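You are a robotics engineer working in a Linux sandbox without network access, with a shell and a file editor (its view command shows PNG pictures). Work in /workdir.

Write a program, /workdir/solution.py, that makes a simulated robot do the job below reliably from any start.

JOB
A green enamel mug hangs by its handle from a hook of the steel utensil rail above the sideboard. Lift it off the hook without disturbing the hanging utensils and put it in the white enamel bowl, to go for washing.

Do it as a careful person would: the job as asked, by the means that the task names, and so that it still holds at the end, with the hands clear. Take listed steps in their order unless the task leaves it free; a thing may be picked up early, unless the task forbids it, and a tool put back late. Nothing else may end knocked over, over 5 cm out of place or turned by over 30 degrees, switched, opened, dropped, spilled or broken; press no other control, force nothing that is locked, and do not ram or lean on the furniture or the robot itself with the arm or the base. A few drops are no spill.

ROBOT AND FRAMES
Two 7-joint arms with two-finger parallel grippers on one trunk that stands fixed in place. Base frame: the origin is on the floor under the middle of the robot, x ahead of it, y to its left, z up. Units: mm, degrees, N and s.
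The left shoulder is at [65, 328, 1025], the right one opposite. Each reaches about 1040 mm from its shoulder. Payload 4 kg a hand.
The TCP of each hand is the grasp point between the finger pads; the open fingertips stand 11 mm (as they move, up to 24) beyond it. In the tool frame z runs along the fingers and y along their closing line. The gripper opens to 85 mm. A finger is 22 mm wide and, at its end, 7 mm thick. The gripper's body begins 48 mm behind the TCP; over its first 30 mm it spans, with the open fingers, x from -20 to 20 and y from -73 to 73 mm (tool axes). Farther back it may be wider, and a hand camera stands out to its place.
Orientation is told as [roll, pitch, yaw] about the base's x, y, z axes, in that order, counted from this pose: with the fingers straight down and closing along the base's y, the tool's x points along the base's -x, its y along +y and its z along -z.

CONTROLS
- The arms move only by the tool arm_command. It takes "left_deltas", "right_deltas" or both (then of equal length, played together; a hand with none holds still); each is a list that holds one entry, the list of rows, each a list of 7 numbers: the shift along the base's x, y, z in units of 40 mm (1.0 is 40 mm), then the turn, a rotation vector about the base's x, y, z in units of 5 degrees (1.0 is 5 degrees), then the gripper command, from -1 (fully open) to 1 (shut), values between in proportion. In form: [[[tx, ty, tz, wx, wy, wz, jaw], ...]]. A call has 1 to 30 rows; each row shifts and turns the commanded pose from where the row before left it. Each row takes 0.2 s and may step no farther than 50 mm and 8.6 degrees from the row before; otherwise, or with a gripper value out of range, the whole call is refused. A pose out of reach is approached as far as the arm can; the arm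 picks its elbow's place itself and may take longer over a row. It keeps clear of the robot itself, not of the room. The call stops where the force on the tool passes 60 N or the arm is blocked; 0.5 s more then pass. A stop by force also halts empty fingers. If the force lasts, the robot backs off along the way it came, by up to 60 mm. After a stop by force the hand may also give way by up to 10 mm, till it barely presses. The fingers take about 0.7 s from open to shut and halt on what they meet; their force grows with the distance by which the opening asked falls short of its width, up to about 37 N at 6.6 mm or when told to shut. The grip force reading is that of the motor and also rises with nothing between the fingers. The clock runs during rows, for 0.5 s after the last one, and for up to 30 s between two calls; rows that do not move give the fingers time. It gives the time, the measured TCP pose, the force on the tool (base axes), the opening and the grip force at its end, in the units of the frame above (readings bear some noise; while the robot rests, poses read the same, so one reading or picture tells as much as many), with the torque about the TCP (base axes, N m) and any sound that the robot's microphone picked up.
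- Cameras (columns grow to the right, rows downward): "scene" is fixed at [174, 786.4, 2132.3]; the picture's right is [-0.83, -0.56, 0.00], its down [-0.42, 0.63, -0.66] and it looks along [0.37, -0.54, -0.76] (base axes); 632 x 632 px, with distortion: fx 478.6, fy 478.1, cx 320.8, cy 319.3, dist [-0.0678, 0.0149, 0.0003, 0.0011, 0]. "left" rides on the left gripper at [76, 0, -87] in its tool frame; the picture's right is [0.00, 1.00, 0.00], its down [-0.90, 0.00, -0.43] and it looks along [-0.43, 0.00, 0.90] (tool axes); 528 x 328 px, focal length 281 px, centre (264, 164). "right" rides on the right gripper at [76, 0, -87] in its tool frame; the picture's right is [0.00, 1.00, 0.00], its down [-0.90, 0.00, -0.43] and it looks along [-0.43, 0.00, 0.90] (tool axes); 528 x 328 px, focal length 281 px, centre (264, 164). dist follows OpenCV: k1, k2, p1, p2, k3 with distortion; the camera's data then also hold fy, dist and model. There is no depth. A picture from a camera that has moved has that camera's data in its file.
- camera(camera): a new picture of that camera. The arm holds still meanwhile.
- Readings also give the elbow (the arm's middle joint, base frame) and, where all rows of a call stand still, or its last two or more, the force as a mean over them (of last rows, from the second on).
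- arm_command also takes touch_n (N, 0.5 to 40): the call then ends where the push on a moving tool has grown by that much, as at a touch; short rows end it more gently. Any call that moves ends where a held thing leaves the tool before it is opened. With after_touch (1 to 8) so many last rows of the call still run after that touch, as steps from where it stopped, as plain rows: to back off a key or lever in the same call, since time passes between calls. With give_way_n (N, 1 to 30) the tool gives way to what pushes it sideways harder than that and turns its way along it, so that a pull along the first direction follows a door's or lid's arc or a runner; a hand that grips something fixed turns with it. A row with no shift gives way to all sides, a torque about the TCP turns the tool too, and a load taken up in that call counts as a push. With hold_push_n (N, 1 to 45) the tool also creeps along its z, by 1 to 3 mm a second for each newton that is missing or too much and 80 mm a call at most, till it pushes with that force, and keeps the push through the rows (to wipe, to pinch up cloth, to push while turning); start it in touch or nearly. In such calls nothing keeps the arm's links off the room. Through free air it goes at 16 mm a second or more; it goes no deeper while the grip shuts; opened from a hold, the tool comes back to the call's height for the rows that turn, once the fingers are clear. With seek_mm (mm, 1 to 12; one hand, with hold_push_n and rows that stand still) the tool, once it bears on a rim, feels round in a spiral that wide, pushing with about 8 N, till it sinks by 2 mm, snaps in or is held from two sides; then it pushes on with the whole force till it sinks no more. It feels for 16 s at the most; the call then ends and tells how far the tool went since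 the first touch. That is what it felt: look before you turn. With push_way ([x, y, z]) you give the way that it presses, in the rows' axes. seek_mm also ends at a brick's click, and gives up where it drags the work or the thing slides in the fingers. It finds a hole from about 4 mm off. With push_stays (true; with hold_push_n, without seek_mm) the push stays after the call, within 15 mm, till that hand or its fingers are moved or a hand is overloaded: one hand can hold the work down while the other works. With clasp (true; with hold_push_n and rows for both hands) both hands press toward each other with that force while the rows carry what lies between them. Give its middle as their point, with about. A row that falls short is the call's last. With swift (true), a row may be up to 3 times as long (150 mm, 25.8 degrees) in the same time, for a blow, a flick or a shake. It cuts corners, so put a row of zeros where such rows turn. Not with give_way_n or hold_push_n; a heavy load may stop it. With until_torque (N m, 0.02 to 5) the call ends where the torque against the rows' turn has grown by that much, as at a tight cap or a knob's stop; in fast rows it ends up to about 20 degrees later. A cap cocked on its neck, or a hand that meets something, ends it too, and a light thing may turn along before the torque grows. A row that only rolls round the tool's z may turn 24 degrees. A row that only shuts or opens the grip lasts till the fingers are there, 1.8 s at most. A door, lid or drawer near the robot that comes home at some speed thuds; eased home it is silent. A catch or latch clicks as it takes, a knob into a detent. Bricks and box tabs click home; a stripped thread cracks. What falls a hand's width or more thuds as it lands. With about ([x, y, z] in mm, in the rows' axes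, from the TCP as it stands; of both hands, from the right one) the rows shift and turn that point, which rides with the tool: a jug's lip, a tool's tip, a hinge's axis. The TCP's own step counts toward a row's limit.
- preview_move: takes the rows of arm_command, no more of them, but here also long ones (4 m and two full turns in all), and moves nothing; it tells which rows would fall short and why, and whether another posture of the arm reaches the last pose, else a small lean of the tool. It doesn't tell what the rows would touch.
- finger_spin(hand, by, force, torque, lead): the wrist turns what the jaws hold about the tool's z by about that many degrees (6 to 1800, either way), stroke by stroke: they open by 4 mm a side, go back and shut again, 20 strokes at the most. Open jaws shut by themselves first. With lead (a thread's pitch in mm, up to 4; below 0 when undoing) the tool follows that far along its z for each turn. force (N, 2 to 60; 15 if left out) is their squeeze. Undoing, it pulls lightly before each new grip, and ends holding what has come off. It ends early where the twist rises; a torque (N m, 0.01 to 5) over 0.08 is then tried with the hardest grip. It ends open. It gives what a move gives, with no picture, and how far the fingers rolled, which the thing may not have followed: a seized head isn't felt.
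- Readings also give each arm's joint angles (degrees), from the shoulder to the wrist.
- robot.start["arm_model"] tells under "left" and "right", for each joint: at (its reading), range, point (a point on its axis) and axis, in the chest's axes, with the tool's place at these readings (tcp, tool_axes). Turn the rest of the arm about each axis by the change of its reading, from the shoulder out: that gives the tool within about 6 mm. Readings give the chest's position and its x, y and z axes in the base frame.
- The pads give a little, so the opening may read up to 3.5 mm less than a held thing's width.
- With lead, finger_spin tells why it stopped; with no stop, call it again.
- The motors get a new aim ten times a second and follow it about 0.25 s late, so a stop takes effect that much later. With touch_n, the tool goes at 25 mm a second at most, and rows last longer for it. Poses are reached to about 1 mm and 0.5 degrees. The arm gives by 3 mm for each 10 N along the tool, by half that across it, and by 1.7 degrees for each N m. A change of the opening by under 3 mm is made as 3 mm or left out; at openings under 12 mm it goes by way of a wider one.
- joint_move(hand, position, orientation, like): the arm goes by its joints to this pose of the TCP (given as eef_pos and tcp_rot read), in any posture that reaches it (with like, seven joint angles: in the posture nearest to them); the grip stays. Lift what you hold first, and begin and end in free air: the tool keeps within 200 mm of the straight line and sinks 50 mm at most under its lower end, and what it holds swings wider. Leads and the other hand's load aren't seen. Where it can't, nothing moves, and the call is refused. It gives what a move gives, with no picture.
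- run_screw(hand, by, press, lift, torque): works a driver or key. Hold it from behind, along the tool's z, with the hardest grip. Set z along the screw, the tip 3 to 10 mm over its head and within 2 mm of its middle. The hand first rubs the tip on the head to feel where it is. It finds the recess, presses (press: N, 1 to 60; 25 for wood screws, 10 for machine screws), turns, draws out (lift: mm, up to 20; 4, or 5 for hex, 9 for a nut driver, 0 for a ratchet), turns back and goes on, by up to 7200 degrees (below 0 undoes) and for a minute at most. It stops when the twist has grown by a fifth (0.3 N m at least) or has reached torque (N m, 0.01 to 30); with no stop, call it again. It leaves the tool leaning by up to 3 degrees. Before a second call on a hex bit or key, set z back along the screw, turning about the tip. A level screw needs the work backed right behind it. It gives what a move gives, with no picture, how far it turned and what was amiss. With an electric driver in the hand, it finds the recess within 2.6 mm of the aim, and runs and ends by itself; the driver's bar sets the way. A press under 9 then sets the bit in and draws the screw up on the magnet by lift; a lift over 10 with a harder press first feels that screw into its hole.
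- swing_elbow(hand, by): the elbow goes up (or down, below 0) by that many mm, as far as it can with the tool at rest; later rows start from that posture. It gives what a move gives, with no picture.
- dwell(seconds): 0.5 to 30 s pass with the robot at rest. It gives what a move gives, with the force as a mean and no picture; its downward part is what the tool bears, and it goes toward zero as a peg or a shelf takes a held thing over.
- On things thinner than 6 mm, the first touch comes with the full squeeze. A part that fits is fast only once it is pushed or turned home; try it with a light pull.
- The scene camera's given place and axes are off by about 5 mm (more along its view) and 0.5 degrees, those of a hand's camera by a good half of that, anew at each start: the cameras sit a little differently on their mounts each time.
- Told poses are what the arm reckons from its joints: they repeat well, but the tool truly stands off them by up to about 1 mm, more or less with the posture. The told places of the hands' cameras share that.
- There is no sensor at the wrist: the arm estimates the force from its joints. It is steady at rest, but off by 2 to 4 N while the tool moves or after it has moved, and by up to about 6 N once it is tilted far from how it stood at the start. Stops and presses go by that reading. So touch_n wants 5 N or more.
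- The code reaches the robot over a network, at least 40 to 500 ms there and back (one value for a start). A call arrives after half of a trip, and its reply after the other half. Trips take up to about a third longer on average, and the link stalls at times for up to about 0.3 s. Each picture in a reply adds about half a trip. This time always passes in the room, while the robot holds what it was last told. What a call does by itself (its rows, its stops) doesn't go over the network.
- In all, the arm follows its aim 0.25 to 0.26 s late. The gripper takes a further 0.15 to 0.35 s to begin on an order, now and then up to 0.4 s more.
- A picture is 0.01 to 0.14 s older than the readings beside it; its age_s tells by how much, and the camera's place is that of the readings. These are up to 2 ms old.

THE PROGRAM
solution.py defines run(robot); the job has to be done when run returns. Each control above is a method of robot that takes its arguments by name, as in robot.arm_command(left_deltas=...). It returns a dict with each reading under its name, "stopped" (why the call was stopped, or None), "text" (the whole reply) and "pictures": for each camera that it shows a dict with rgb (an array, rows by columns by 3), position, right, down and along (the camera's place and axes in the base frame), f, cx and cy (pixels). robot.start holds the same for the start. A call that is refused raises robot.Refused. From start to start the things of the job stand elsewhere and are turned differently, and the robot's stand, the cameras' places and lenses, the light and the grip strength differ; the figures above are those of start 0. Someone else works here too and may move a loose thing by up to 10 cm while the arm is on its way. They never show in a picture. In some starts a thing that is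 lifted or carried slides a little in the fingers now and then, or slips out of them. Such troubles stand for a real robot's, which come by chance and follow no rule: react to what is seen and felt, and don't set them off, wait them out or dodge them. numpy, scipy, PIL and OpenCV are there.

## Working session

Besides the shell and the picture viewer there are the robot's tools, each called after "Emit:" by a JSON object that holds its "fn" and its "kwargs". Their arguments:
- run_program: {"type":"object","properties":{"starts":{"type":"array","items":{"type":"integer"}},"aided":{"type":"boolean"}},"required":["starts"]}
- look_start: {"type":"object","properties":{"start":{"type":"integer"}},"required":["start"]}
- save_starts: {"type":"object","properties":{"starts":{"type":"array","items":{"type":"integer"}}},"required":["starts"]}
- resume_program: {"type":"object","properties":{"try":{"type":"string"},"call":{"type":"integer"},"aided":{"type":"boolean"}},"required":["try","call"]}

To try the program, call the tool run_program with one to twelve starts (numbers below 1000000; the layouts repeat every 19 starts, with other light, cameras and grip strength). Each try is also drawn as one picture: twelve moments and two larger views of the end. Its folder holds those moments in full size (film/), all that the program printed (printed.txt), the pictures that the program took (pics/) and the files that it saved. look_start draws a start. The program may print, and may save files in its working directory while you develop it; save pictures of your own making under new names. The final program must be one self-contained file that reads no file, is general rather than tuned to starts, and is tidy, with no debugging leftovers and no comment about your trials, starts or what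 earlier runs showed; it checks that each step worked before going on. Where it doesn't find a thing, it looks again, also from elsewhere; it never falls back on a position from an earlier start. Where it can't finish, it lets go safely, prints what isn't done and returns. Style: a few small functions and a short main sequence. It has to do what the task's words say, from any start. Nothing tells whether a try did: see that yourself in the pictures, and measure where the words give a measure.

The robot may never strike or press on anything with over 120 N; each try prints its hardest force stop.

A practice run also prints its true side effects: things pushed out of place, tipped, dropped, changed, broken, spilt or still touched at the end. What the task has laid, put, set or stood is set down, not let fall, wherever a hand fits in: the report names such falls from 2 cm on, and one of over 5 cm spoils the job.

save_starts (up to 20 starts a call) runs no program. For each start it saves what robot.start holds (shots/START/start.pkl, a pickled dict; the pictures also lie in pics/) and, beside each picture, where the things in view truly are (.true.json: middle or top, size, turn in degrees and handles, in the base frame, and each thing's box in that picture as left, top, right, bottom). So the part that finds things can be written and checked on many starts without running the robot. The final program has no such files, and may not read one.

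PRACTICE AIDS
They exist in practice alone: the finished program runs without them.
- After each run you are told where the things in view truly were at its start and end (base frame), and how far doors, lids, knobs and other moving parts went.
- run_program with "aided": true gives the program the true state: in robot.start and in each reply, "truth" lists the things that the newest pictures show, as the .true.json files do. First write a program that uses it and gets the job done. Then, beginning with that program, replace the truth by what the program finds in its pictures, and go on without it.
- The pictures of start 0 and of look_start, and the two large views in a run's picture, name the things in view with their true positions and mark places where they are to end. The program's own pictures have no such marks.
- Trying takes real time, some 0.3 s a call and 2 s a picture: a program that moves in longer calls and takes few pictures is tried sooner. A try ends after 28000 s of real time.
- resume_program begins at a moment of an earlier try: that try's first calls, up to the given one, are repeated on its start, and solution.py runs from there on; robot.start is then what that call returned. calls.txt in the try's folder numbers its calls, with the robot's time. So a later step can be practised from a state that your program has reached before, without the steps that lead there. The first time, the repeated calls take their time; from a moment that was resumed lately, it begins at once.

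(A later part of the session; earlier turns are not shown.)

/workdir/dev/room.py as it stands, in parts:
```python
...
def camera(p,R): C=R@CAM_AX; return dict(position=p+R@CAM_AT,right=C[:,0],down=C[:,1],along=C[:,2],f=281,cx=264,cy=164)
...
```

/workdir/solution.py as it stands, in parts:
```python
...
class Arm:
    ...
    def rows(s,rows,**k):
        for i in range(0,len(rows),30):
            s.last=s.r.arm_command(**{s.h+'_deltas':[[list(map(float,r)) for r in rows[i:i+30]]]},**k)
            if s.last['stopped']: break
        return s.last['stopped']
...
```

View /workdir/dev/m0.png

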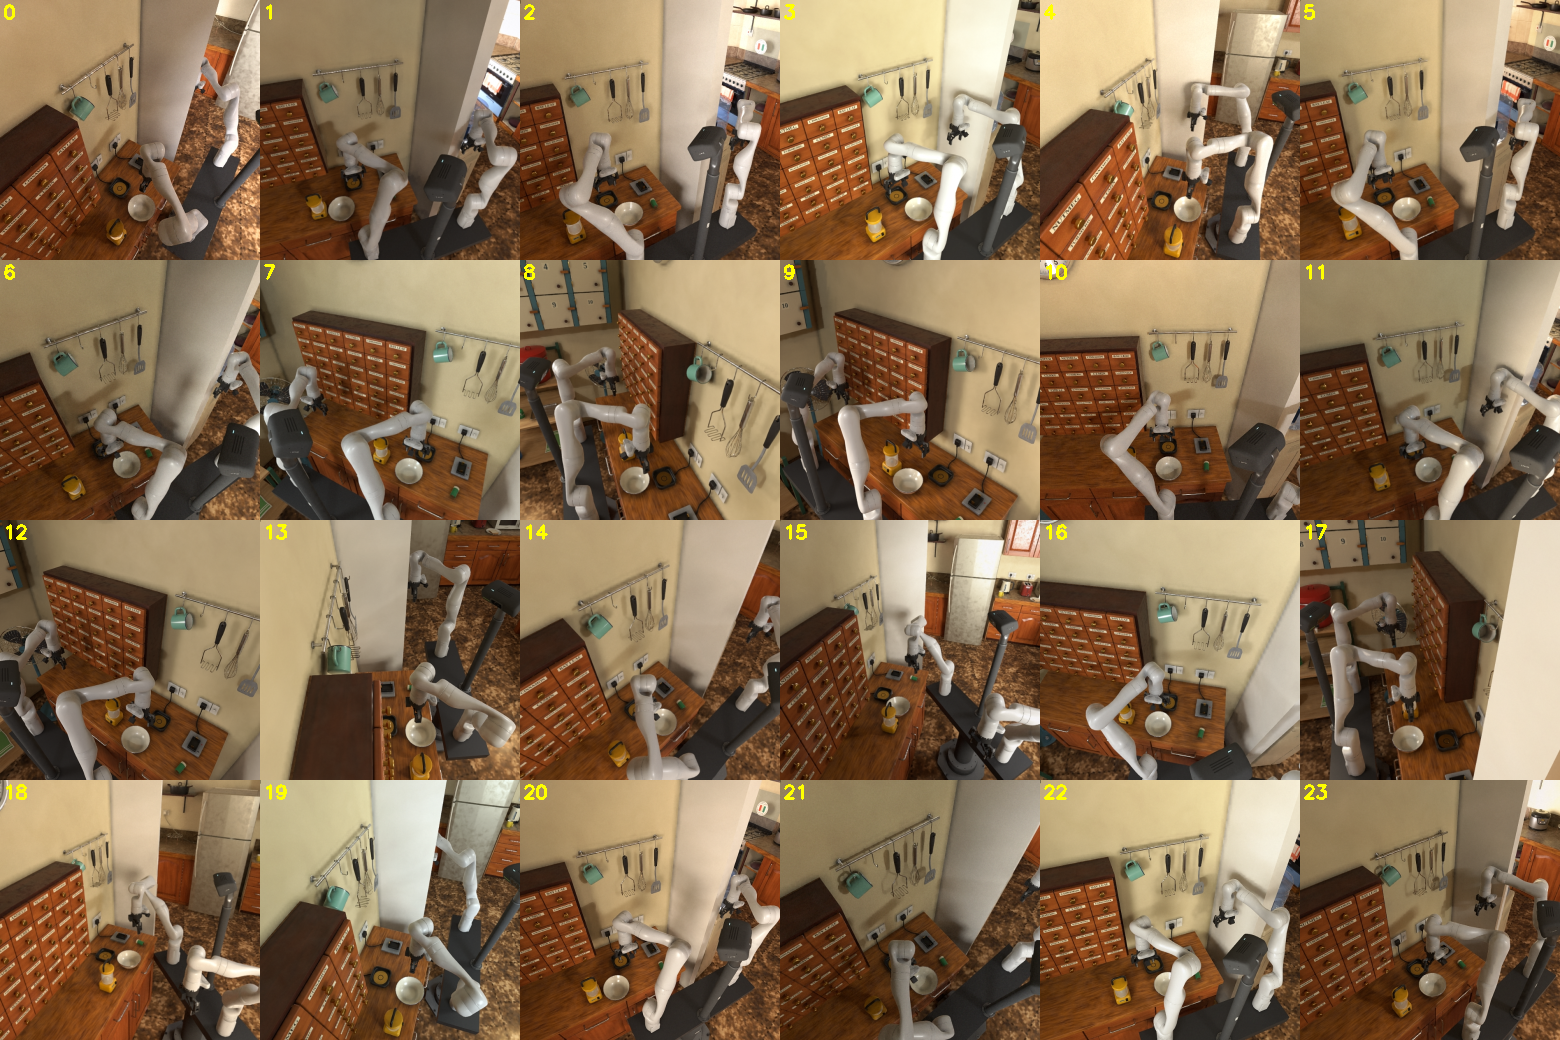

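```bash
cd /workdir; cat > dev/e4.py <<'E'
import numpy as np, cv2, pickle
from scipy.spatial.transform import Rotation as Rot
UP=np.array([0,0,1.])
def unit(v): v=np.asarray(v,float); return v/np.linalg.norm(v)
def frame(z,x):
    z=unit(z); x=unit(np.asarray(x,float)-z*np.dot(x,z)); return np.column_stack([x,np.cross(z,x),z])
def turn(axis,deg): return Rot.from_rotvec(unit(axis)*deg,degrees=True).as_matrix()
CAM_AT=np.array([76.3,0,-86.5]); CAM_AX=np.column_stack([[0,1,0],unit([-.903,0,-.43]),unit([-.43,0,.903])])
def cam_pose(eye,target,down):
    d,l,a=frame(target-eye,down).T; R=np.column_stack([-l,d,a])@CAM_AX.T
    return eye-R@CAM_AT,R
class Arm:
    def __init__(s,robot,hand):
        s.r=robot; s.h=hand; s.last=robot.start; s.jaw=-1.; s.log=[]
        m=robot.start['arm_model'][hand]; s.sh=np.array(m['point'][1])+robot.start['chest position']; s.mir=np.where(np.arange(7)%2,1,-np.sign(m['axis'][0][2]))
    def get(s,k): return np.array(s.last[f'{s.h}_{k}'],float)
    def pose(s): return s.get('eef_pos'),Rot.from_euler('xyz',s.get('tcp_rot'),degrees=True).as_matrix()@np.diag([-1.,1,-1])
    def say(s,tag,goal=None):
        p,R=s.pose(); e=''
        if goal is not None:
            e='err %.1f %.1f'%(np.linalg.norm(p-goal[0]),np.degrees(Rot.from_matrix(R@goal[1].T).magnitude()))
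        s.txt.append('%s t%.0f q%s F%s w%.1f %s %s'%(tag,s.last['clock'],np.round(s.get('joint angles')*s.mir).astype(int),s.get('force'),s.get('width'),e,s.last['stopped'] or ''))
    def move(s,*poses,step=30,**k):
        p,R=s.pose(); rows=[]
        for q,Q in poses:
            d=q-p; w=Rot.from_matrix(Q@R.T).as_rotvec(degrees=True); n=int(1+max(np.linalg.norm(d)/step,np.linalg.norm(w)/6))
            rows+=[[*map(float,d/n/40),*map(float,w/n/5),s.jaw]]*n; p,R=q,Q
        for i in range(0,len(rows),30):
            s.last=s.r.arm_command(**{s.h+'_deltas':[rows[i:i+30]]},**k)
            if s.last['stopped']: break
        return s.last['stopped']
    def swing(s,pose,like):
        e=Rot.from_matrix(pose[1]@np.diag([-1.,1,-1])).as_euler('xyz',degrees=True)
        s.last=s.r.joint_move(hand=s.h,position=pose[0].tolist(),orientation=e.tolist(),like=(like*s.mir).tolist())
    def grip(s,j):
        s.jaw=j; s.move(s.pose())
    def look(s,tag):
        r=s.r.camera(camera=s.h); pic=dict(r['pictures'][s.h]); pic['tcp'],pic['R']=s.pose(); pic['tag']=tag; pic['truth']=r.get('truth'); pic['width']=float(s.get('width'))
        s.log.append(pic); return r
def truth(r,name):
    t=r['truth']; t=t['things'] if isinstance(t,dict) else t
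    x=[x for x in t if x['name']==name]
    return x[0] if x else None
def run(robot):
    m=truth(robot.start,'enamel mug'); b=truth(robot.start,'enamel bowl')
    M=np.array(m['centre']); B=np.array(b['centre'])+[0,0,30]
    a=Arm(robot,'left' if M[1]>0 else 'right'); a.txt=[]
    Z=turn(UP,m['yaw']-89)
    t=np.radians(21); ax=Z@[0,-np.cos(t),np.sin(t)]; h=Z@[0,np.sin(t),np.cos(t)]; n=Z@[-1,0,0]; right=Z@[0,-1,0]
    O=M-41*ax-19.5*h; C=O+41*ax
    def look(tag):
        r=a.look(tag); m=truth(r,'enamel mug'); b=truth(r,'enamel bowl')
        a.txt[-1]+=' M%s B%s'%(m and (m['centre'],m['yaw'],m['tilt']),b and b['centre'])
        if b and np.linalg.norm(b['centre']+np.array([0,0,30])-B)>2: print('bowl moved at',tag,b['centre']+np.array([0,0,30])-B); B[:]=b['centre']+np.array([0,0,30])
    def go(tag,*poses,**k):
        a.move(*poses,**k); a.say(tag,poses[-1]); look(tag)
        if a.last['stopped'] or np.linalg.norm(a.pose()[0]-poses[-1][0])>3: print(a.txt[-1][:150])
    try:
        eye=a.sh+[260,-80,290]; P=cam_pose(eye,eye+[400,30,230],[0,-.5,1]); a.swing(P,np.array([72,-17,0,120,96,92,103])); a.say('l1',P); look('l1')
        go('l2',cam_pose(C+210*n+60*right-70*UP,C+15*UP,UP+.6*right))
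        go('l3',cam_pose(C+150*n+130*right-70*UP,C+15*UP,UP+.6*right))
        phi,beta=np.radians([44,35]); r=n*np.cos(phi)-h*np.sin(phi); u=r*np.cos(beta)+ax*np.sin(beta); sd=ax*np.cos(beta)-r*np.sin(beta)
        G=O+64*ax; RG=frame(-u,-sd)
        go('pre',(G+80*u,RG))
        go('in',(G,RG),touch_n=8)
        a.grip(1.); a.say('grip'); look('grip')
        piv=O+69.5*h+55*ax; p0,R1=a.pose()
        go('unhook',*[(piv+turn(right,-th)@(p0-piv)+dx*n+dz*UP,turn(right,-th)@R1) for dx,dz,th in((2,6,3),(5,13,7),(10,17,10),(14,19.5,11),(18,21.5,11),(22,23,11),(30,24,11),(50,24,11))],touch_n=8)
        p,R=a.pose(); go('out',(p+90*n-40*UP,R))
        def hand(deg,yaw=0):
            w=turn(UP,yaw)@turn(n,deg)@right
            if w[2]<0: w=turn(UP,yaw)@turn(n,-deg)@right
            return frame(-w,-UP)
        S=B+[0,0,230]-150*n+90*right
        go('side',(S,hand(70)))
        RP=hand(35); hd=RP@RG.T@h
        P=lambda z:B+[0,0,z]-6*hd
        go('hover',(P(130),RP))
        go('low',(P(90),RP))
        go('near',(P(25),RP),touch_n=8)
        a.move((P(0),RP),touch_n=5,step=3); a.say('touch'); look('touch')
        a.grip(-1.); a.say('open')
        p,R=a.pose(); go('back',(p-80*R[:,2],R))
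        go('top',cam_pose(B+20*n+[0,0,270],B,-right))
    finally:
        open('trace.txt','w').write('\n'.join(a.txt)); pickle.dump(a.log,open('log.pkl','wb'))
E
cp dev/e4.py solution.py
```

```text
(no output)
```

Emit:
{"fn": "run_program", "kwargs": {"starts": [15,1,8], "aided": true}}

```text
start 15: the program crashed; ended at 0 s after 1 calls; force stops 0; side effects: none; picture: runs/006_start15/film.png
truly, at the start (base frame, mm): enamel mug middle [709.0, -516.0, 1558.0], turned 44.0 degrees; enamel bowl middle [537.0, -250.0, 886.0], turned 47.0 degrees; rechargeable cell middle [278.0, -487.0, 871.0], turned -55.0 degrees; sprung minus contact middle [370.0, -582.0, 893.0], slid to -0.0 (shut 0.0, open 4.0); lantern charger middle [580.0, -438.0, 870.0], turned -135.0 degrees; lantern middle [643.0, -148.0, 971.0], turned -135.0 degrees; lantern switch middle [596.0, -127.0, 900.0], turned to -9.0 degrees (shut -9.0, open 9.0); cell charger middle [403.0, -615.0, 878.0], turned -135.0 degrees; hibiscus drawer middle [787.0, -324.0, 1164.0], slid to 0.0 (shut 0.0, open 117.0); mace drawer middle [787.0, -324.0, 1064.0], slid to 0.0 (shut 0.0, open 117.0); match drawer middle [387.0, -462.0, 721.0], slid to 0.0 (shut 0.0, open 281.0); cardamom drawer middle [787.0, -324.0, 1264.0], slid to 0.0 (shut 0.0, open 117.0); cell charger plug middle [571.0, -712.0, 1000.0], turned -135.0 degrees; lantern charger cord middle [694.0, -529.0, 888.0]
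truly, at the end (base frame, mm): enamel mug middle [709.0, -516.0, 1558.0], turned 44.0 degrees; enamel bowl middle [537.0, -250.0, 886.0], turned 47.0 degrees; rechargeable cell middle [278.0, -487.0, 871.0], turned -55.0 degrees; sprung minus contact middle [370.0, -582.0, 893.0], slid to -0.0 (shut 0.0, open 4.0); lantern charger middle [580.0, -438.0, 870.0], turned -135.0 degrees; lantern middle [643.0, -148.0, 971.0], turned -135.0 degrees; lantern switch middle [596.0, -127.0, 900.0], turned to -9.0 degrees (shut -9.0, open 9.0); cell charger middle [403.0, -615.0, 878.0], turned -135.0 degrees; hibiscus drawer middle [787.0, -324.0, 1164.0], slid to 0.0 (shut 0.0, open 117.0); mace drawer middle [787.0, -324.0, 1064.0], slid to 0.0 (shut 0.0, open 117.0); match drawer middle [387.0, -462.0, 721.0], slid to 0.0 (shut 0.0, open 281.0); cardamom drawer middle [787.0, -324.0, 1264.0], slid to 0.0 (shut 0.0, open 117.0); cell charger plug middle [571.0, -712.0, 1000.0], turned -135.0 degrees; lantern charger cord middle [694.0, -529.0, 888.0]
truly, parts that move: sprung minus contact slides from 0 (shut) to 4 (open) mm: -0 at the start, -0 to -0 on the way, -0 at the end; lantern switch turns from -9 (shut) to 9 (open) degrees: -9 at the start, -9 to -9 on the way, -9 at the end; hibiscus drawer slides from 0 (shut) to 117 (open) mm: 0 at the start, 0 to 0 on the way, 0 at the end; mace drawer slides from 0 (shut) to 117 (open) mm: 0 at the start, 0 to 0 on the way, 0 at the end; match drawer slides from 0 (shut) to 281 (open) mm: 0 at the start, 0 to 0 on the way, 0 at the end; cardamom drawer slides from 0 (shut) to 117 (open) mm: 0 at the start, 0 to 0 on the way, 0 at the end
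Traceback (most recent call last):
  File "solution.py", line 59, in run
    eye=a.sh+[260,-80,290]; P=cam_pose(eye,eye+[400,30,230],[0,-.5,1]); a.swing(P,np.array([72,-17,0,120,96,92,103])); a.say('l1',P); look('l1')
                                                                        ~~~~~~~^^^^^^^^^^^^^^^^^^^^^^^^^^^^^^^^^^^^^^
  File "solution.py", line 34, in swing
    s.last=s.r.joint_move(hand=s.h,position=pose[0].tolist(),orientation=e.tolist(),like=(like*s.mir).tolist())
           ~~~~~~~~~~~~~~^^^^^^^^^^^^^^^^^^^^^^^^^^^^^^^^^^^^^^^^^^^^^^^^^^^^^^^^^^^^^^^^^^^^^^^^^^^^^^^^^^^^^^
Refused: it found no way there; nothing moved

start 1: the program crashed; ended at 0 s after 1 calls; force stops 0; side effects: none; picture: runs/006_start1/film.png
truly, at the start (base frame, mm): enamel mug middle [666.0, 386.0, 1558.0], turned 89.0 degrees; enamel bowl middle [320.0, 455.0, 886.0], turned -176.0 degrees; dispenser bottle middle [612.0, -560.0, 1114.0], turned -115.0 degrees; lantern charger middle [520.0, 350.0, 870.0], turned -90.0 degrees; hibiscus drawer middle [585.0, 578.0, 1164.0], slid to 0.0 (shut 0.0, open 117.0); mace drawer middle [585.0, 578.0, 1064.0], slid to 0.0 (shut 0.0, open 117.0); lantern middle [360.0, 600.0, 971.0], turned -90.0 degrees; lantern switch middle [311.0, 582.0, 900.0], turned to -9.0 degrees (shut -9.0, open 9.0); sprung minus contact middle [474.0, 100.0, 893.0], slid to -0.0 (shut 0.0, open 4.0); cardamom drawer middle [585.0, 578.0, 1264.0], slid to 0.0 (shut 0.0, open 117.0); rechargeable cell middle [341.0, 102.0, 871.0], turned -10.0 degrees; lantern charger plug middle [708.0, 370.0, 1000.0], turned -90.0 degrees; lantern charger cord middle [664.0, 367.0, 888.0]; cell charger middle [520.0, 100.0, 878.0], turned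 -90.0 degrees; cell charger plug middle [708.0, 150.0, 1000.0], turned -90.0 degrees; selim pod drawer middle [585.0, 578.0, 1364.0], slid to 0.0 (shut 0.0, open 117.0)
truly, at the end (base frame, mm): enamel mug middle [666.0, 386.0, 1558.0], turned 89.0 degrees; enamel bowl middle [320.0, 455.0, 886.0], turned -176.0 degrees; dispenser bottle middle [612.0, -560.0, 1114.0], turned -115.0 degrees; lantern charger middle [520.0, 350.0, 870.0], turned -90.0 degrees; hibiscus drawer middle [585.0, 578.0, 1164.0], slid to 0.0 (shut 0.0, open 117.0); mace drawer middle [585.0, 578.0, 1064.0], slid to 0.0 (shut 0.0, open 117.0); lantern middle [360.0, 600.0, 971.0], turned -90.0 degrees; lantern switch middle [311.0, 582.0, 900.0], turned to -9.0 degrees (shut -9.0, open 9.0); sprung minus contact middle [474.0, 100.0, 893.0], slid to -0.0 (shut 0.0, open 4.0); cardamom drawer middle [585.0, 578.0, 1264.0], slid to 0.0 (shut 0.0, open 117.0); rechargeable cell middle [341.0, 102.0, 871.0], turned -10.0 degrees; lantern charger plug middle [708.0, 370.0, 1000.0], turned -90.0 degrees; lantern charger cord middle [664.0, 367.0, 888.0]; cell charger middle [520.0, 100.0, 878.0], turned -90.0 degrees; cell charger plug middle [708.0, 150.0, 1000.0], turned -90.0 degrees; selim pod drawer middle [585.0, 578.0, 1364.0], slid to 0.0 (shut 0.0, open 117.0)
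truly, parts that move: hibiscus drawer slides from 0 (shut) to 117 (open) mm: 0 at the start, 0 to 0 on the way, 0 at the end; mace drawer slides from 0 (shut) to 117 (open) mm: 0 at the start, 0 to 0 on the way, 0 at the end; lantern switch turns from -9 (shut) to 9 (open) degrees: -9 at the start, -9 to -9 on the way, -9 at the end; sprung minus contact slides from 0 (shut) to 4 (open) mm: -0 at the start, -0 to -0 on the way, -0 at the end; cardamom drawer slides from 0 (shut) to 117 (open) mm: 0 at the start, 0 to 0 on the way, 0 at the end; selim pod drawer slides from 0 (shut) to 117 (open) mm: 0 at the start, 0 to 0 on the way, 0 at the end
Traceback (most recent call last):
  File "solution.py", line 59, in run
    eye=a.sh+[260,-80,290]; P=cam_pose(eye,eye+[400,30,230],[0,-.5,1]); a.swing(P,np.array([72,-17,0,120,96,92,103])); a.say('l1',P); look('l1')
                                                                        ~~~~~~~^^^^^^^^^^^^^^^^^^^^^^^^^^^^^^^^^^^^^^
  File "solution.py", line 34, in swing
    s.last=s.r.joint_move(hand=s.h,position=pose[0].tolist(),orientation=e.tolist(),like=(like*s.mir).tolist())
           ~~~~~~~~~~~~~~^^^^^^^^^^^^^^^^^^^^^^^^^^^^^^^^^^^^^^^^^^^^^^^^^^^^^^^^^^^^^^^^^^^^^^^^^^^^^^^^^^^^^^
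Refused: it found no way there; nothing moved

start 8: the program crashed; ended at 0 s after 1 calls; force stops 0; side effects: none; picture: runs/006_start8/film.png
truly, at the start (base frame, mm): enamel mug middle [666.0, -263.0, 1558.0], turned 89.0 degrees; enamel bowl middle [345.0, -274.0, 886.0], turned -4.0 degrees; basil drawer middle [585.0, 333.0, 1164.0], slid to 0.0 (shut 0.0, open 117.0); vanilla drawer middle [585.0, 333.0, 1064.0], slid to 0.0 (shut 0.0, open 117.0); dried shrimp drawer middle [585.0, 333.0, 1264.0], slid to 0.0 (shut 0.0, open 117.0); sesame drawer middle [585.0, 468.0, 1164.0], slid to 0.0 (shut 0.0, open 117.0); mint drawer middle [585.0, 198.0, 1164.0], slid to 0.0 (shut 0.0, open 117.0); tamarind drawer middle [585.0, 468.0, 1064.0], slid to 0.0 (shut 0.0, open 117.0); allspice drawer middle [585.0, 198.0, 1064.0], slid to 0.0 (shut 0.0, open 117.0); locust bean drawer middle [585.0, 468.0, 1264.0], slid to 0.0 (shut 0.0, open 117.0); stock cube drawer middle [585.0, 198.0, 1264.0], slid to 0.0 (shut 0.0, open 117.0); lantern charger middle [520.0, -300.0, 870.0], turned -90.0 degrees; chilli drawer middle [585.0, 333.0, 1364.0], slid to 0.0 (shut 0.0, open 117.0); sprung minus contact middle [474.0, -550.0, 893.0], slid to -0.0 (shut 0.0, open 4.0); rechargeable cell middle [341.0, -548.0, 871.0], turned -10.0 degrees; hibiscus drawer middle [585.0, -72.0, 1164.0], slid to 0.0 (shut 0.0, open 117.0)
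truly, at the end (base frame, mm): enamel mug middle [666.0, -263.0, 1558.0], turned 89.0 degrees; enamel bowl middle [345.0, -274.0, 886.0], turned -4.0 degrees; basil drawer middle [585.0, 333.0, 1164.0], slid to 0.0 (shut 0.0, open 117.0); vanilla drawer middle [585.0, 333.0, 1064.0], slid to 0.0 (shut 0.0, open 117.0); dried shrimp drawer middle [585.0, 333.0, 1264.0], slid to 0.0 (shut 0.0, open 117.0); sesame drawer middle [585.0, 468.0, 1164.0], slid to 0.0 (shut 0.0, open 117.0); mint drawer middle [585.0, 198.0, 1164.0], slid to 0.0 (shut 0.0, open 117.0); tamarind drawer middle [585.0, 468.0, 1064.0], slid to 0.0 (shut 0.0, open 117.0); allspice drawer middle [585.0, 198.0, 1064.0], slid to 0.0 (shut 0.0, open 117.0); locust bean drawer middle [585.0, 468.0, 1264.0], slid to 0.0 (shut 0.0, open 117.0); stock cube drawer middle [585.0, 198.0, 1264.0], slid to 0.0 (shut 0.0, open 117.0); lantern charger middle [520.0, -300.0, 870.0], turned -90.0 degrees; chilli drawer middle [585.0, 333.0, 1364.0], slid to 0.0 (shut 0.0, open 117.0); sprung minus contact middle [474.0, -550.0, 893.0], slid to -0.0 (shut 0.0, open 4.0); rechargeable cell middle [341.0, -548.0, 871.0], turned -10.0 degrees; hibiscus drawer middle [585.0, -72.0, 1164.0], slid to 0.0 (shut 0.0, open 117.0)
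truly, parts that move: basil drawer slides from 0 (shut) to 117 (open) mm: 0 at the start, 0 to 0 on the way, 0 at the end; vanilla drawer slides from 0 (shut) to 117 (open) mm: 0 at the start, 0 to 0 on the way, 0 at the end; dried shrimp drawer slides from 0 (shut) to 117 (open) mm: 0 at the start, 0 to 0 on the way, 0 at the end; sesame drawer slides from 0 (shut) to 117 (open) mm: 0 at the start, 0 to 0 on the way, 0 at the end; mint drawer slides from 0 (shut) to 117 (open) mm: 0 at the start, 0 to 0 on the way, 0 at the end; tamarind drawer slides from 0 (shut) to 117 (open) mm: 0 at the start, 0 to 0 on the way, 0 at the end; allspice drawer slides from 0 (shut) to 117 (open) mm: 0 at the start, 0 to 0 on the way, 0 at the end; locust bean drawer slides from 0 (shut) to 117 (open) mm: 0 at the start, 0 to 0 on the way, 0 at the end
Traceback (most recent call last):
  File "solution.py", line 59, in run
    eye=a.sh+[260,-80,290]; P=cam_pose(eye,eye+[400,30,230],[0,-.5,1]); a.swing(P,np.array([72,-17,0,120,96,92,103])); a.say('l1',P); look('l1')
                                                                        ~~~~~~~^^^^^^^^^^^^^^^^^^^^^^^^^^^^^^^^^^^^^^
  File "solution.py", line 34, in swing
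    s.last=s.r.joint_move(hand=s.h,position=pose[0].tolist(),orientation=e.tolist(),like=(like*s.mir).tolist())
           ~~~~~~~~~~~~~~^^^^^^^^^^^^^^^^^^^^^^^^^^^^^^^^^^^^^^^^^^^^^^^^^^^^^^^^^^^^^^^^^^^^^^^^^^^^^^^^^^^^^^
Refused: it found no way there; nothing moved
```

```bash
cd /workdir; python - <<'E'
s=open('dev/e4.py').read(); s=s[:s.index('def run(robot)')]
open('dev/head.py','w').write(s)
open('solution.py','w').write(s+'''
def run(robot):
    m=truth(robot.start,'enamel mug'); M=np.array(m['centre'])
    a=Arm(robot,'left' if M[1]>0 else 'right'); a.txt=[]
    eye=a.sh+[260,-80,290]; P=cam_pose(eye,eye+[400,30,230],[0,-.5,1])
    p,R=a.pose(); d=P[0]-p; w=Rot.from_matrix(P[1]@R.T).as_rotvec(degrees=True)
    print(P[0],Rot.from_matrix(P[1]@np.diag([-1.,1,-1])).as_euler('xyz',degrees=True),w)
    print(robot.preview_move(**{a.h+'_deltas':[[[*map(float,d/40/5),*map(float,w/5/5),-1]]*5]})['text'])
    for name,pose,like in (('same',(p+[0,0,60],R),a.get('joint angles')*a.mir),('like',P,np.array([75,-17,0,120,96,92,103])),('none',P,None)):
        try:
            e=Rot.from_matrix(pose[1]@np.diag([-1.,1,-1])).as_euler('xyz',degrees=True)
            k={} if like is None else dict(like=(like*a.mir).tolist())
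            a.last=robot.joint_move(hand=a.h,position=pose[0].tolist(),orientation=e.tolist(),**k); a.say(name,pose); print(a.txt[-1])
        except robot.Refused as e: print(name,e)
''')
E
```

```text
(no output)
```

Emit:
{"fn": "run_program", "kwargs": {"starts": [8], "aided": true}}

```text
start 8: the program ran to its end; ended at 2 s after 4 calls; force stops 0; side effects: none; picture: runs/007_start8/film.png
truly, at the start (base frame, mm): enamel mug middle [666.0, -263.0, 1558.0], turned 89.0 degrees; enamel bowl middle [345.0, -274.0, 886.0], turned -4.0 degrees; basil drawer middle [585.0, 333.0, 1164.0], slid to 0.0 (shut 0.0, open 117.0); vanilla drawer middle [585.0, 333.0, 1064.0], slid to 0.0 (shut 0.0, open 117.0); dried shrimp drawer middle [585.0, 333.0, 1264.0], slid to 0.0 (shut 0.0, open 117.0); sesame drawer middle [585.0, 468.0, 1164.0], slid to 0.0 (shut 0.0, open 117.0); mint drawer middle [585.0, 198.0, 1164.0], slid to 0.0 (shut 0.0, open 117.0); tamarind drawer middle [585.0, 468.0, 1064.0], slid to 0.0 (shut 0.0, open 117.0); allspice drawer middle [585.0, 198.0, 1064.0], slid to 0.0 (shut 0.0, open 117.0); locust bean drawer middle [585.0, 468.0, 1264.0], slid to 0.0 (shut 0.0, open 117.0); stock cube drawer middle [585.0, 198.0, 1264.0], slid to 0.0 (shut 0.0, open 117.0); lantern charger middle [520.0, -300.0, 870.0], turned -90.0 degrees; chilli drawer middle [585.0, 333.0, 1364.0], slid to 0.0 (shut 0.0, open 117.0); sprung minus contact middle [474.0, -550.0, 893.0], slid to -0.0 (shut 0.0, open 4.0); rechargeable cell middle [341.0, -548.0, 871.0], turned -10.0 degrees; hibiscus drawer middle [585.0, -72.0, 1164.0], slid to 0.0 (shut 0.0, open 117.0)
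truly, at the end (base frame, mm): enamel mug middle [666.0, -263.0, 1558.0], turned 89.0 degrees; enamel bowl middle [345.0, -274.0, 886.0], turned -4.0 degrees; basil drawer middle [585.0, 333.0, 1164.0], slid to 0.0 (shut 0.0, open 117.0); vanilla drawer middle [585.0, 333.0, 1064.0], slid to 0.0 (shut 0.0, open 117.0); dried shrimp drawer middle [585.0, 333.0, 1264.0], slid to 0.0 (shut 0.0, open 117.0); sesame drawer middle [585.0, 468.0, 1164.0], slid to 0.0 (shut 0.0, open 117.0); mint drawer middle [585.0, 198.0, 1164.0], slid to 0.0 (shut 0.0, open 117.0); tamarind drawer middle [585.0, 468.0, 1064.0], slid to 0.0 (shut 0.0, open 117.0); allspice drawer middle [585.0, 198.0, 1064.0], slid to 0.0 (shut 0.0, open 117.0); locust bean drawer middle [585.0, 468.0, 1264.0], slid to 0.0 (shut 0.0, open 117.0); stock cube drawer middle [585.0, 198.0, 1264.0], slid to 0.0 (shut 0.0, open 117.0); chilli drawer middle [585.0, 333.0, 1364.0], slid to 0.0 (shut 0.0, open 117.0); hibiscus drawer middle [585.0, -72.0, 1164.0], slid to 0.0 (shut 0.0, open 117.0); mustard seed drawer middle [585.0, 603.0, 1164.0], slid to 0.0 (shut 0.0, open 117.0); paprika drawer middle [585.0, 468.0, 1364.0], slid to 0.0 (shut 0.0, open 117.0); black pepper drawer middle [585.0, 198.0, 1364.0], slid to 0.0 (shut 0.0, open 117.0)
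truly, parts that move: basil drawer slides from 0 (shut) to 117 (open) mm: 0 at the start, 0 to 0 on the way, 0 at the end; vanilla drawer slides from 0 (shut) to 117 (open) mm: 0 at the start, 0 to 0 on the way, 0 at the end; dried shrimp drawer slides from 0 (shut) to 117 (open) mm: 0 at the start, 0 to 0 on the way, 0 at the end; sesame drawer slides from 0 (shut) to 117 (open) mm: 0 at the start, 0 to 0 on the way, 0 at the end; mint drawer slides from 0 (shut) to 117 (open) mm: 0 at the start, 0 to 0 on the way, 0 at the end; tamarind drawer slides from 0 (shut) to 117 (open) mm: 0 at the start, 0 to 0 on the way, 0 at the end; allspice drawer slides from 0 (shut) to 117 (open) mm: 0 at the start, 0 to 0 on the way, 0 at the end; locust bean drawer slides from 0 (shut) to 117 (open) mm: 0 at the start, 0 to 0 on the way, 0 at the end
[ 398.29789148 -417.63345818 1393.93038769] [106.25722576 -63.69622017 -88.09370574] [ 34.78622955 -90.66634668  -6.57347987]
every row is in reach
same t2 q[113 -21  76  78  22 106 148] F[ 0.9 -0.1  0.1] w85.3 err 0.7 0.0 
like it found no way there; nothing moved
none it found no way there; nothing moved
```

```bash
cd /workdir; cat dev/head.py > solution.py; cat >> solution.py <<'E'
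def run(robot):
    m=truth(robot.start,'enamel mug'); M=np.array(m['centre'])
    a=Arm(robot,'left' if M[1]>0 else 'right'); a.txt=[]
    eye=a.sh+[260,-80,290]; P=cam_pose(eye,eye+[400,30,230],[0,-.5,1])
    p,R=a.pose(); d=P[0]-p; w=Rot.from_matrix(P[1]@R.T).as_rotvec()
    def jm(name,pose,like=None):
        try:
            e=Rot.from_matrix(pose[1]@np.diag([-1.,1,-1])).as_euler('xyz',degrees=True)
            k={} if like is None else dict(like=(np.array(like)*a.mir).tolist())
            a.last=robot.joint_move(hand=a.h,position=pose[0].tolist(),orientation=e.tolist(),**k); a.say(name,pose); print(a.txt[-1]); return True
        except robot.Refused as e: print(name,e)
    for t in (.25,.5,.75,1):
        pose=(p+d*t,Rot.from_rotvec(w*t).as_matrix()@R)
        if not jm('t%.2f'%t,pose): a.move(pose); a.say('rows',pose); print(a.txt[-1])
    jm('self',P,a.get('joint angles')*a.mir)
    jm('flip',P,[75,-17,0,120,-84,-92,-77])
    P2=(P[0]+[100,0,100],P[1]); jm('p2',P2,a.get('joint angles')*a.mir)
    jm('flip2',P2,[75,-17,0,120,-84,-92,-77])
E
```

```text
(no output)
```

Emit:
{"fn": "run_program", "kwargs": {"starts": [8], "aided": true}}

```text
start 8: the program ran to its end; ended at 24 s after 9 calls; force stops 0; side effects: none; picture: runs/008_start8/film.png
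truly, at the start (base frame, mm): enamel mug middle [666.0, -263.0, 1558.0], turned 89.0 degrees; enamel bowl middle [345.0, -274.0, 886.0], turned -4.0 degrees; basil drawer middle [585.0, 333.0, 1164.0], slid to 0.0 (shut 0.0, open 117.0); vanilla drawer middle [585.0, 333.0, 1064.0], slid to 0.0 (shut 0.0, open 117.0); dried shrimp drawer middle [585.0, 333.0, 1264.0], slid to 0.0 (shut 0.0, open 117.0); sesame drawer middle [585.0, 468.0, 1164.0], slid to 0.0 (shut 0.0, open 117.0); mint drawer middle [585.0, 198.0, 1164.0], slid to 0.0 (shut 0.0, open 117.0); tamarind drawer middle [585.0, 468.0, 1064.0], slid to 0.0 (shut 0.0, open 117.0); allspice drawer middle [585.0, 198.0, 1064.0], slid to 0.0 (shut 0.0, open 117.0); locust bean drawer middle [585.0, 468.0, 1264.0], slid to 0.0 (shut 0.0, open 117.0); stock cube drawer middle [585.0, 198.0, 1264.0], slid to 0.0 (shut 0.0, open 117.0); lantern charger middle [520.0, -300.0, 870.0], turned -90.0 degrees; chilli drawer middle [585.0, 333.0, 1364.0], slid to 0.0 (shut 0.0, open 117.0); sprung minus contact middle [474.0, -550.0, 893.0], slid to -0.0 (shut 0.0, open 4.0); rechargeable cell middle [341.0, -548.0, 871.0], turned -10.0 degrees; hibiscus drawer middle [585.0, -72.0, 1164.0], slid to 0.0 (shut 0.0, open 117.0)
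truly, at the end (base frame, mm): enamel mug middle [666.0, -263.0, 1558.0], turned 89.0 degrees; enamel bowl middle [345.0, -274.0, 886.0], turned -4.0 degrees; potato masher middle [666.0, -460.0, 1479.0], turned -180.0 degrees; basil drawer middle [585.0, 333.0, 1164.0], slid to 0.0 (shut 0.0, open 117.0); whisk middle [663.0, -567.0, 1462.0], turned 92.0 degrees; vanilla drawer middle [585.0, 333.0, 1064.0], slid to 0.0 (shut 0.0, open 117.0); dried shrimp drawer middle [585.0, 333.0, 1264.0], slid to 0.0 (shut 0.0, open 117.0); sesame drawer middle [585.0, 468.0, 1164.0], slid to 0.0 (shut 0.0, open 117.0); mint drawer middle [585.0, 198.0, 1164.0], slid to 0.0 (shut 0.0, open 117.0); tamarind drawer middle [585.0, 468.0, 1064.0], slid to 0.0 (shut 0.0, open 117.0); allspice drawer middle [585.0, 198.0, 1064.0], slid to 0.0 (shut 0.0, open 117.0); locust bean drawer middle [585.0, 468.0, 1264.0], slid to 0.0 (shut 0.0, open 117.0); stock cube drawer middle [585.0, 198.0, 1264.0], slid to 0.0 (shut 0.0, open 117.0); turner middle [660.0, -660.0, 1446.0], turned 180.0 degrees; chilli drawer middle [585.0, 333.0, 1364.0], slid to 0.0 (shut 0.0, open 117.0); mustard seed drawer middle [585.0, 603.0, 1164.0], slid to 0.0 (shut 0.0, open 117.0)
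truly, parts that move: basil drawer slides from 0 (shut) to 117 (open) mm: 0 at the start, 0 to 0 on the way, 0 at the end; vanilla drawer slides from 0 (shut) to 117 (open) mm: 0 at the start, 0 to 0 on the way, 0 at the end; dried shrimp drawer slides from 0 (shut) to 117 (open) mm: 0 at the start, 0 to 0 on the way, 0 at the end; sesame drawer slides from 0 (shut) to 117 (open) mm: 0 at the start, 0 to 0 on the way, 0 at the end; mint drawer slides from 0 (shut) to 117 (open) mm: 0 at the start, 0 to 0 on the way, 0 at the end; tamarind drawer slides from 0 (shut) to 117 (open) mm: 0 at the start, 0 to 0 on the way, 0 at the end; allspice drawer slides from 0 (shut) to 117 (open) mm: 0 at the start, 0 to 0 on the way, 0 at the end; locust bean drawer slides from 0 (shut) to 117 (open) mm: 0 at the start, 0 to 0 on the way, 0 at the end
t0.25 t2 q[ 95 -23  42  95  39  94 133] F[ 2.5  0.7 -0.5] w85.3 err 0.4 0.2 
t0.50 t4 q[ 82 -22  17 101  55  93 123] F[ 1.9 -0.1 -2.2] w85.3 err 0.6 0.2 
t0.75 t6 q[ 70 -21  -2 111  72  89 114] F[ 3.3  1.2 -1.6] w85.3 err 0.2 0.2 
t1.00 it found no way there; nothing moved
rows t8 q[ 66 -18  -7 121  95  90 102] F[ 3.2 -1.1 -0.5] w85.3 err 0.9 0.2 
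self t9 q[ 64 -18  -8 121  95  89 102] F[ 2.1 -0.6 -0.6] w85.3 err 0.5 0.1 
flip t20 q[ 70 -18  -4 120 -84 -92 -77] F[ 3.6  0.5 -2.7] w85.3 err 0.4 0.2 
p2 t22 q[ 63 -12   9  98 -82 -71 -63] F[ 4.1 -0.1 -1.8] w85.3 err 0.5 0.4 
flip2 t24 q[ 66 -12  11  98 -82 -71 -63] F[ 4.3 -0.5 -1.8] w85.3 err 0.3 0.2
```

```bash
cd /workdir; python - <<'E'
s=open('dev/e4.py').read()
s=s.replace("a.swing(P,np.array([72,-17,0,120,96,92,103])); a.say('l1',P); look('l1')","a.unwind(); a.say('roll'); go('l1',P)")
s=s.replace("    def grip(s,j):","""    def unwind(s):
        by=120*s.mir[6]-s.get('joint angles')[6]; p,R=s.pose(); ax=np.dot(s.r.start['arm_model'][s.h]['axis'][6],R[:,2])
        if abs(by)>90: s.move(*[(p,turn(R[:,2]*ax,by*k/4)@R) for k in (1,2,3,4)])
    def grip(s,j):""")
open('dev/e4.py','w').write(s); open('solution.py','w').write(s)
E
```

```text
(no output)
```

Emit:
{"fn": "run_program", "kwargs": {"starts": [15,1,2], "aided": true}}

```text
start 15: the program ran to its end; ended at 55 s after 33 calls; force stops 0; side effects: none; picture: runs/009_start15/film.png
truly, at the start (base frame, mm): enamel mug middle [709.0, -516.0, 1558.0], turned 44.0 degrees; enamel bowl middle [537.0, -250.0, 886.0], turned 47.0 degrees; rechargeable cell middle [278.0, -487.0, 871.0], turned -55.0 degrees; sprung minus contact middle [370.0, -582.0, 893.0], slid to -0.0 (shut 0.0, open 4.0); lantern charger middle [580.0, -438.0, 870.0], turned -135.0 degrees; lantern middle [643.0, -148.0, 971.0], turned -135.0 degrees; lantern switch middle [596.0, -127.0, 900.0], turned to -9.0 degrees (shut -9.0, open 9.0); cell charger middle [403.0, -615.0, 878.0], turned -135.0 degrees; hibiscus drawer middle [787.0, -324.0, 1164.0], slid to 0.0 (shut 0.0, open 117.0); mace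 drawer middle [787.0, -324.0, 1064.0], slid to 0.0 (shut 0.0, open 117.0); match drawer middle [387.0, -462.0, 721.0], slid to 0.0 (shut 0.0, open 281.0); cardamom drawer middle [787.0, -324.0, 1264.0], slid to 0.0 (shut 0.0, open 117.0); cell charger plug middle [571.0, -712.0, 1000.0], turned -135.0 degrees; lantern charger cord middle [694.0, -529.0, 888.0]
truly, at the end (base frame, mm): enamel mug middle [538.0, -236.0, 900.0], turned 93.0 degrees; enamel bowl middle [537.0, -249.0, 886.0], turned 48.0 degrees; lantern middle [643.0, -148.0, 971.0], turned -135.0 degrees; lantern switch middle [596.0, -127.0, 900.0], turned to -9.0 degrees (shut -9.0, open 9.0); mace drawer middle [787.0, -324.0, 1064.0], slid to 0.0 (shut 0.0, open 117.0); hibiscus drawer middle [787.0, -324.0, 1164.0], slid to 0.0 (shut 0.0, open 117.0); lantern charger middle [580.0, -438.0, 870.0], turned -135.0 degrees; cardamom drawer middle [787.0, -324.0, 1264.0], slid to 0.0 (shut 0.0, open 117.0); garlic drawer middle [882.0, -228.0, 1064.0], slid to 0.0 (shut 0.0, open 117.0); lemon grass drawer middle [882.0, -228.0, 1164.0], slid to 0.0 (shut 0.0, open 117.0); star anise drawer middle [882.0, -228.0, 1264.0], slid to 0.0 (shut 0.0, open 117.0); selim pod drawer middle [787.0, -324.0, 1364.0], slid to 0.0 (shut 0.0, open 117.0); lantern charger cord middle [694.0, -529.0, 888.0]; bulb drawer middle [707.0, -142.0, 721.0], slid to 0.0 (shut 0.0, open 281.0); rechargeable cell middle [278.0, -487.0, 871.0], turned -55.0 degrees; allspice drawer middle [978.0, -133.0, 1064.0], slid to 0.0 (shut 0.0, open 117.0)
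truly, parts that move: sprung minus contact slides from 0 (shut) to 4 (open) mm: -0 at the start, -0 to -0 on the way, -0 at the end; lantern switch turns from -9 (shut) to 9 (open) degrees: -9 at the start, -9 to -9 on the way, -9 at the end; hibiscus drawer slides from 0 (shut) to 117 (open) mm: 0 at the start, 0 to 0 on the way, 0 at the end; mace drawer slides from 0 (shut) to 117 (open) mm: 0 at the start, 0 to 0 on the way, 0 at the end; match drawer slides from 0 (shut) to 281 (open) mm: 0 at the start, 0 to 0 on the way, 0 at the end; cardamom drawer slides from 0 (shut) to 117 (open) mm: 0 at the start, 0 to 0 on the way, 0 at the end; selim pod drawer slides from 0 (shut) to 117 (open) mm: 0 at the start, 0 to 0 on the way, 0 at the end; coriander drawer slides from 0 (shut) to 117 (open) mm: 0 at the start, 0 to 0 on the way, 0 at the end

start 1: the program ran to its end; ended at 69 s after 33 calls; force stops 0; side effects: none; picture: runs/009_start1/film.png
truly, at the start (base frame, mm): enamel mug middle [666.0, 386.0, 1558.0], turned 89.0 degrees; enamel bowl middle [320.0, 455.0, 886.0], turned -176.0 degrees; dispenser bottle middle [612.0, -560.0, 1114.0], turned -115.0 degrees; lantern charger middle [520.0, 350.0, 870.0], turned -90.0 degrees; hibiscus drawer middle [585.0, 578.0, 1164.0], slid to 0.0 (shut 0.0, open 117.0); mace drawer middle [585.0, 578.0, 1064.0], slid to 0.0 (shut 0.0, open 117.0); lantern middle [360.0, 600.0, 971.0], turned -90.0 degrees; lantern switch middle [311.0, 582.0, 900.0], turned to -9.0 degrees (shut -9.0, open 9.0); sprung minus contact middle [474.0, 100.0, 893.0], slid to -0.0 (shut 0.0, open 4.0); cardamom drawer middle [585.0, 578.0, 1264.0], slid to 0.0 (shut 0.0, open 117.0); rechargeable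 cell middle [341.0, 102.0, 871.0], turned -10.0 degrees; lantern charger plug middle [708.0, 370.0, 1000.0], turned -90.0 degrees; lantern charger cord middle [664.0, 367.0, 888.0]; cell charger middle [520.0, 100.0, 878.0], turned -90.0 degrees; cell charger plug middle [708.0, 150.0, 1000.0], turned -90.0 degrees; selim pod drawer middle [585.0, 578.0, 1364.0], slid to 0.0 (shut 0.0, open 117.0)
truly, at the end (base frame, mm): enamel mug middle [310.0, 464.0, 900.0], turned 138.0 degrees; enamel bowl middle [319.0, 456.0, 886.0], turned -176.0 degrees; lantern middle [360.0, 600.0, 971.0], turned -90.0 degrees; lantern switch middle [311.0, 582.0, 900.0], turned to -9.0 degrees (shut -9.0, open 9.0); dispenser bottle middle [612.0, -560.0, 1114.0], turned -115.0 degrees; mace drawer middle [585.0, 578.0, 1064.0], slid to 0.0 (shut 0.0, open 117.0); hibiscus drawer middle [585.0, 578.0, 1164.0], slid to 0.0 (shut 0.0, open 117.0); lantern charger middle [520.0, 350.0, 870.0], turned -90.0 degrees; cardamom drawer middle [585.0, 578.0, 1264.0], slid to 0.0 (shut 0.0, open 117.0); garlic drawer middle [585.0, 713.0, 1064.0], slid to 0.0 (shut 0.0, open 117.0); lemon grass drawer middle [585.0, 713.0, 1164.0], slid to 0.0 (shut 0.0, open 117.0); bulb drawer middle [400.0, 650.0, 721.0], slid to 0.0 (shut 0.0, open 281.0); star anise drawer middle [585.0, 713.0, 1264.0], slid to 0.0 (shut 0.0, open 117.0); selim pod drawer middle [585.0, 578.0, 1364.0], slid to 0.0 (shut 0.0, open 117.0); lantern charger plug middle [708.0, 370.0, 1000.0], turned -90.0 degrees; lantern charger cord middle [664.0, 367.0, 888.0]
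truly, parts that move: hibiscus drawer slides from 0 (shut) to 117 (open) mm: 0 at the start, 0 to 0 on the way, 0 at the end; mace drawer slides from 0 (shut) to 117 (open) mm: 0 at the start, 0 to 0 on the way, 0 at the end; lantern switch turns from -9 (shut) to 9 (open) degrees: -9 at the start, -9 to -9 on the way, -9 at the end; sprung minus contact slides from 0 (shut) to 4 (open) mm: -0 at the start, -0 to -0 on the way, -0 at the end; cardamom drawer slides from 0 (shut) to 117 (open) mm: 0 at the start, 0 to 0 on the way, 0 at the end; selim pod drawer slides from 0 (shut) to 117 (open) mm: 0 at the start, 0 to 0 on the way, 0 at the end; coriander drawer slides from 0 (shut) to 117 (open) mm: 0 at the start, 0 to 0 on the way, 0 at the end; bay leaf drawer slides from 0 (shut) to 117 (open) mm: 0 at the start, 0 to 0 on the way, 0 at the end

start 2: the program ran to its end; ended at 46 s after 31 calls; force stops 0; side effects: none; picture: runs/009_start2/film.png
truly, at the start (base frame, mm): enamel mug middle [666.0, 337.0, 1558.0], turned 89.0 degrees; enamel bowl middle [318.0, 238.0, 886.0], turned -77.0 degrees; hibiscus drawer middle [585.0, 528.0, 1164.0], slid to 0.0 (shut 0.0, open 117.0); lantern middle [360.0, 550.0, 971.0], turned -90.0 degrees; mace drawer middle [585.0, 528.0, 1064.0], slid to 0.0 (shut 0.0, open 117.0); lantern charger middle [520.0, 300.0, 870.0], turned -90.0 degrees; lantern switch middle [311.0, 532.0, 900.0], turned to -9.0 degrees (shut -9.0, open 9.0); cardamom drawer middle [585.0, 528.0, 1264.0], slid to 0.0 (shut 0.0, open 117.0); dispenser bottle middle [612.0, -610.0, 1114.0], turned -115.0 degrees; selim pod drawer middle [585.0, 528.0, 1364.0], slid to 0.0 (shut 0.0, open 117.0); lantern charger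 cord middle [664.0, 317.0, 888.0]; sprung minus contact middle [474.0, 50.0, 893.0], slid to -0.0 (shut 0.0, open 4.0); rechargeable cell middle [341.0, 52.0, 871.0], turned -10.0 degrees; lemon grass drawer middle [585.0, 663.0, 1164.0], slid to 0.0 (shut 0.0, open 117.0); garlic drawer middle [585.0, 663.0, 1064.0], slid to 0.0 (shut 0.0, open 117.0); star anise drawer middle [585.0, 663.0, 1264.0], slid to 0.0 (shut 0.0, open 117.0)
truly, at the end (base frame, mm): enamel mug middle [307.0, 247.0, 900.0], turned 141.0 degrees; enamel bowl middle [318.0, 238.0, 886.0], turned -77.0 degrees; rechargeable cell middle [341.0, 52.0, 871.0], turned -10.0 degrees; lantern charger middle [520.0, 300.0, 870.0], turned -90.0 degrees; lantern switch middle [311.0, 532.0, 900.0], turned to -9.0 degrees (shut -9.0, open 9.0); lantern middle [360.0, 550.0, 971.0], turned -90.0 degrees; dispenser bottle middle [612.0, -610.0, 1114.0], turned -115.0 degrees; cell charger middle [520.0, 50.0, 878.0], turned -90.0 degrees; mace drawer middle [585.0, 528.0, 1064.0], slid to 0.0 (shut 0.0, open 117.0); match drawer middle [400.0, 147.0, 721.0], slid to 0.0 (shut 0.0, open 281.0); hibiscus drawer middle [585.0, 528.0, 1164.0], slid to 0.0 (shut 0.0, open 117.0); lantern charger cord middle [664.0, 317.0, 888.0]; cardamom drawer middle [585.0, 528.0, 1264.0], slid to 0.0 (shut 0.0, open 117.0); cell charger plug middle [708.0, 100.0, 1000.0], turned -90.0 degrees; cell charger cord middle [664.0, 89.0, 888.0]
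truly, parts that move: hibiscus drawer slides from 0 (shut) to 117 (open) mm: 0 at the start, 0 to 0 on the way, 0 at the end; mace drawer slides from 0 (shut) to 117 (open) mm: 0 at the start, 0 to 0 on the way, 0 at the end; lantern switch turns from -9 (shut) to 9 (open) degrees: -9 at the start, -9 to -9 on the way, -9 at the end; cardamom drawer slides from 0 (shut) to 117 (open) mm: 0 at the start, 0 to 0 on the way, 0 at the end; selim pod drawer slides from 0 (shut) to 117 (open) mm: 0 at the start, 0 to 0 on the way, 0 at the end; sprung minus contact slides from 0 (shut) to 4 (open) mm: -0 at the start, -0 to -0 on the way, -0 at the end; lemon grass drawer slides from 0 (shut) to 117 (open) mm: 0 at the start, 0 to 0 on the way, 0 at the end; garlic drawer slides from 0 (shut) to 117 (open) mm: 0 at the start, 0 to 0 on the way, 0 at the end
side t28 q[-119  -46  -95   35    3  117  127] F[-1.1  1.4  0.9] w77.5 err 146.8 39.5  M([468.0, 222.0, 1261.0], 123.0, 15) B[318.0, 238.0, 886.0]
```

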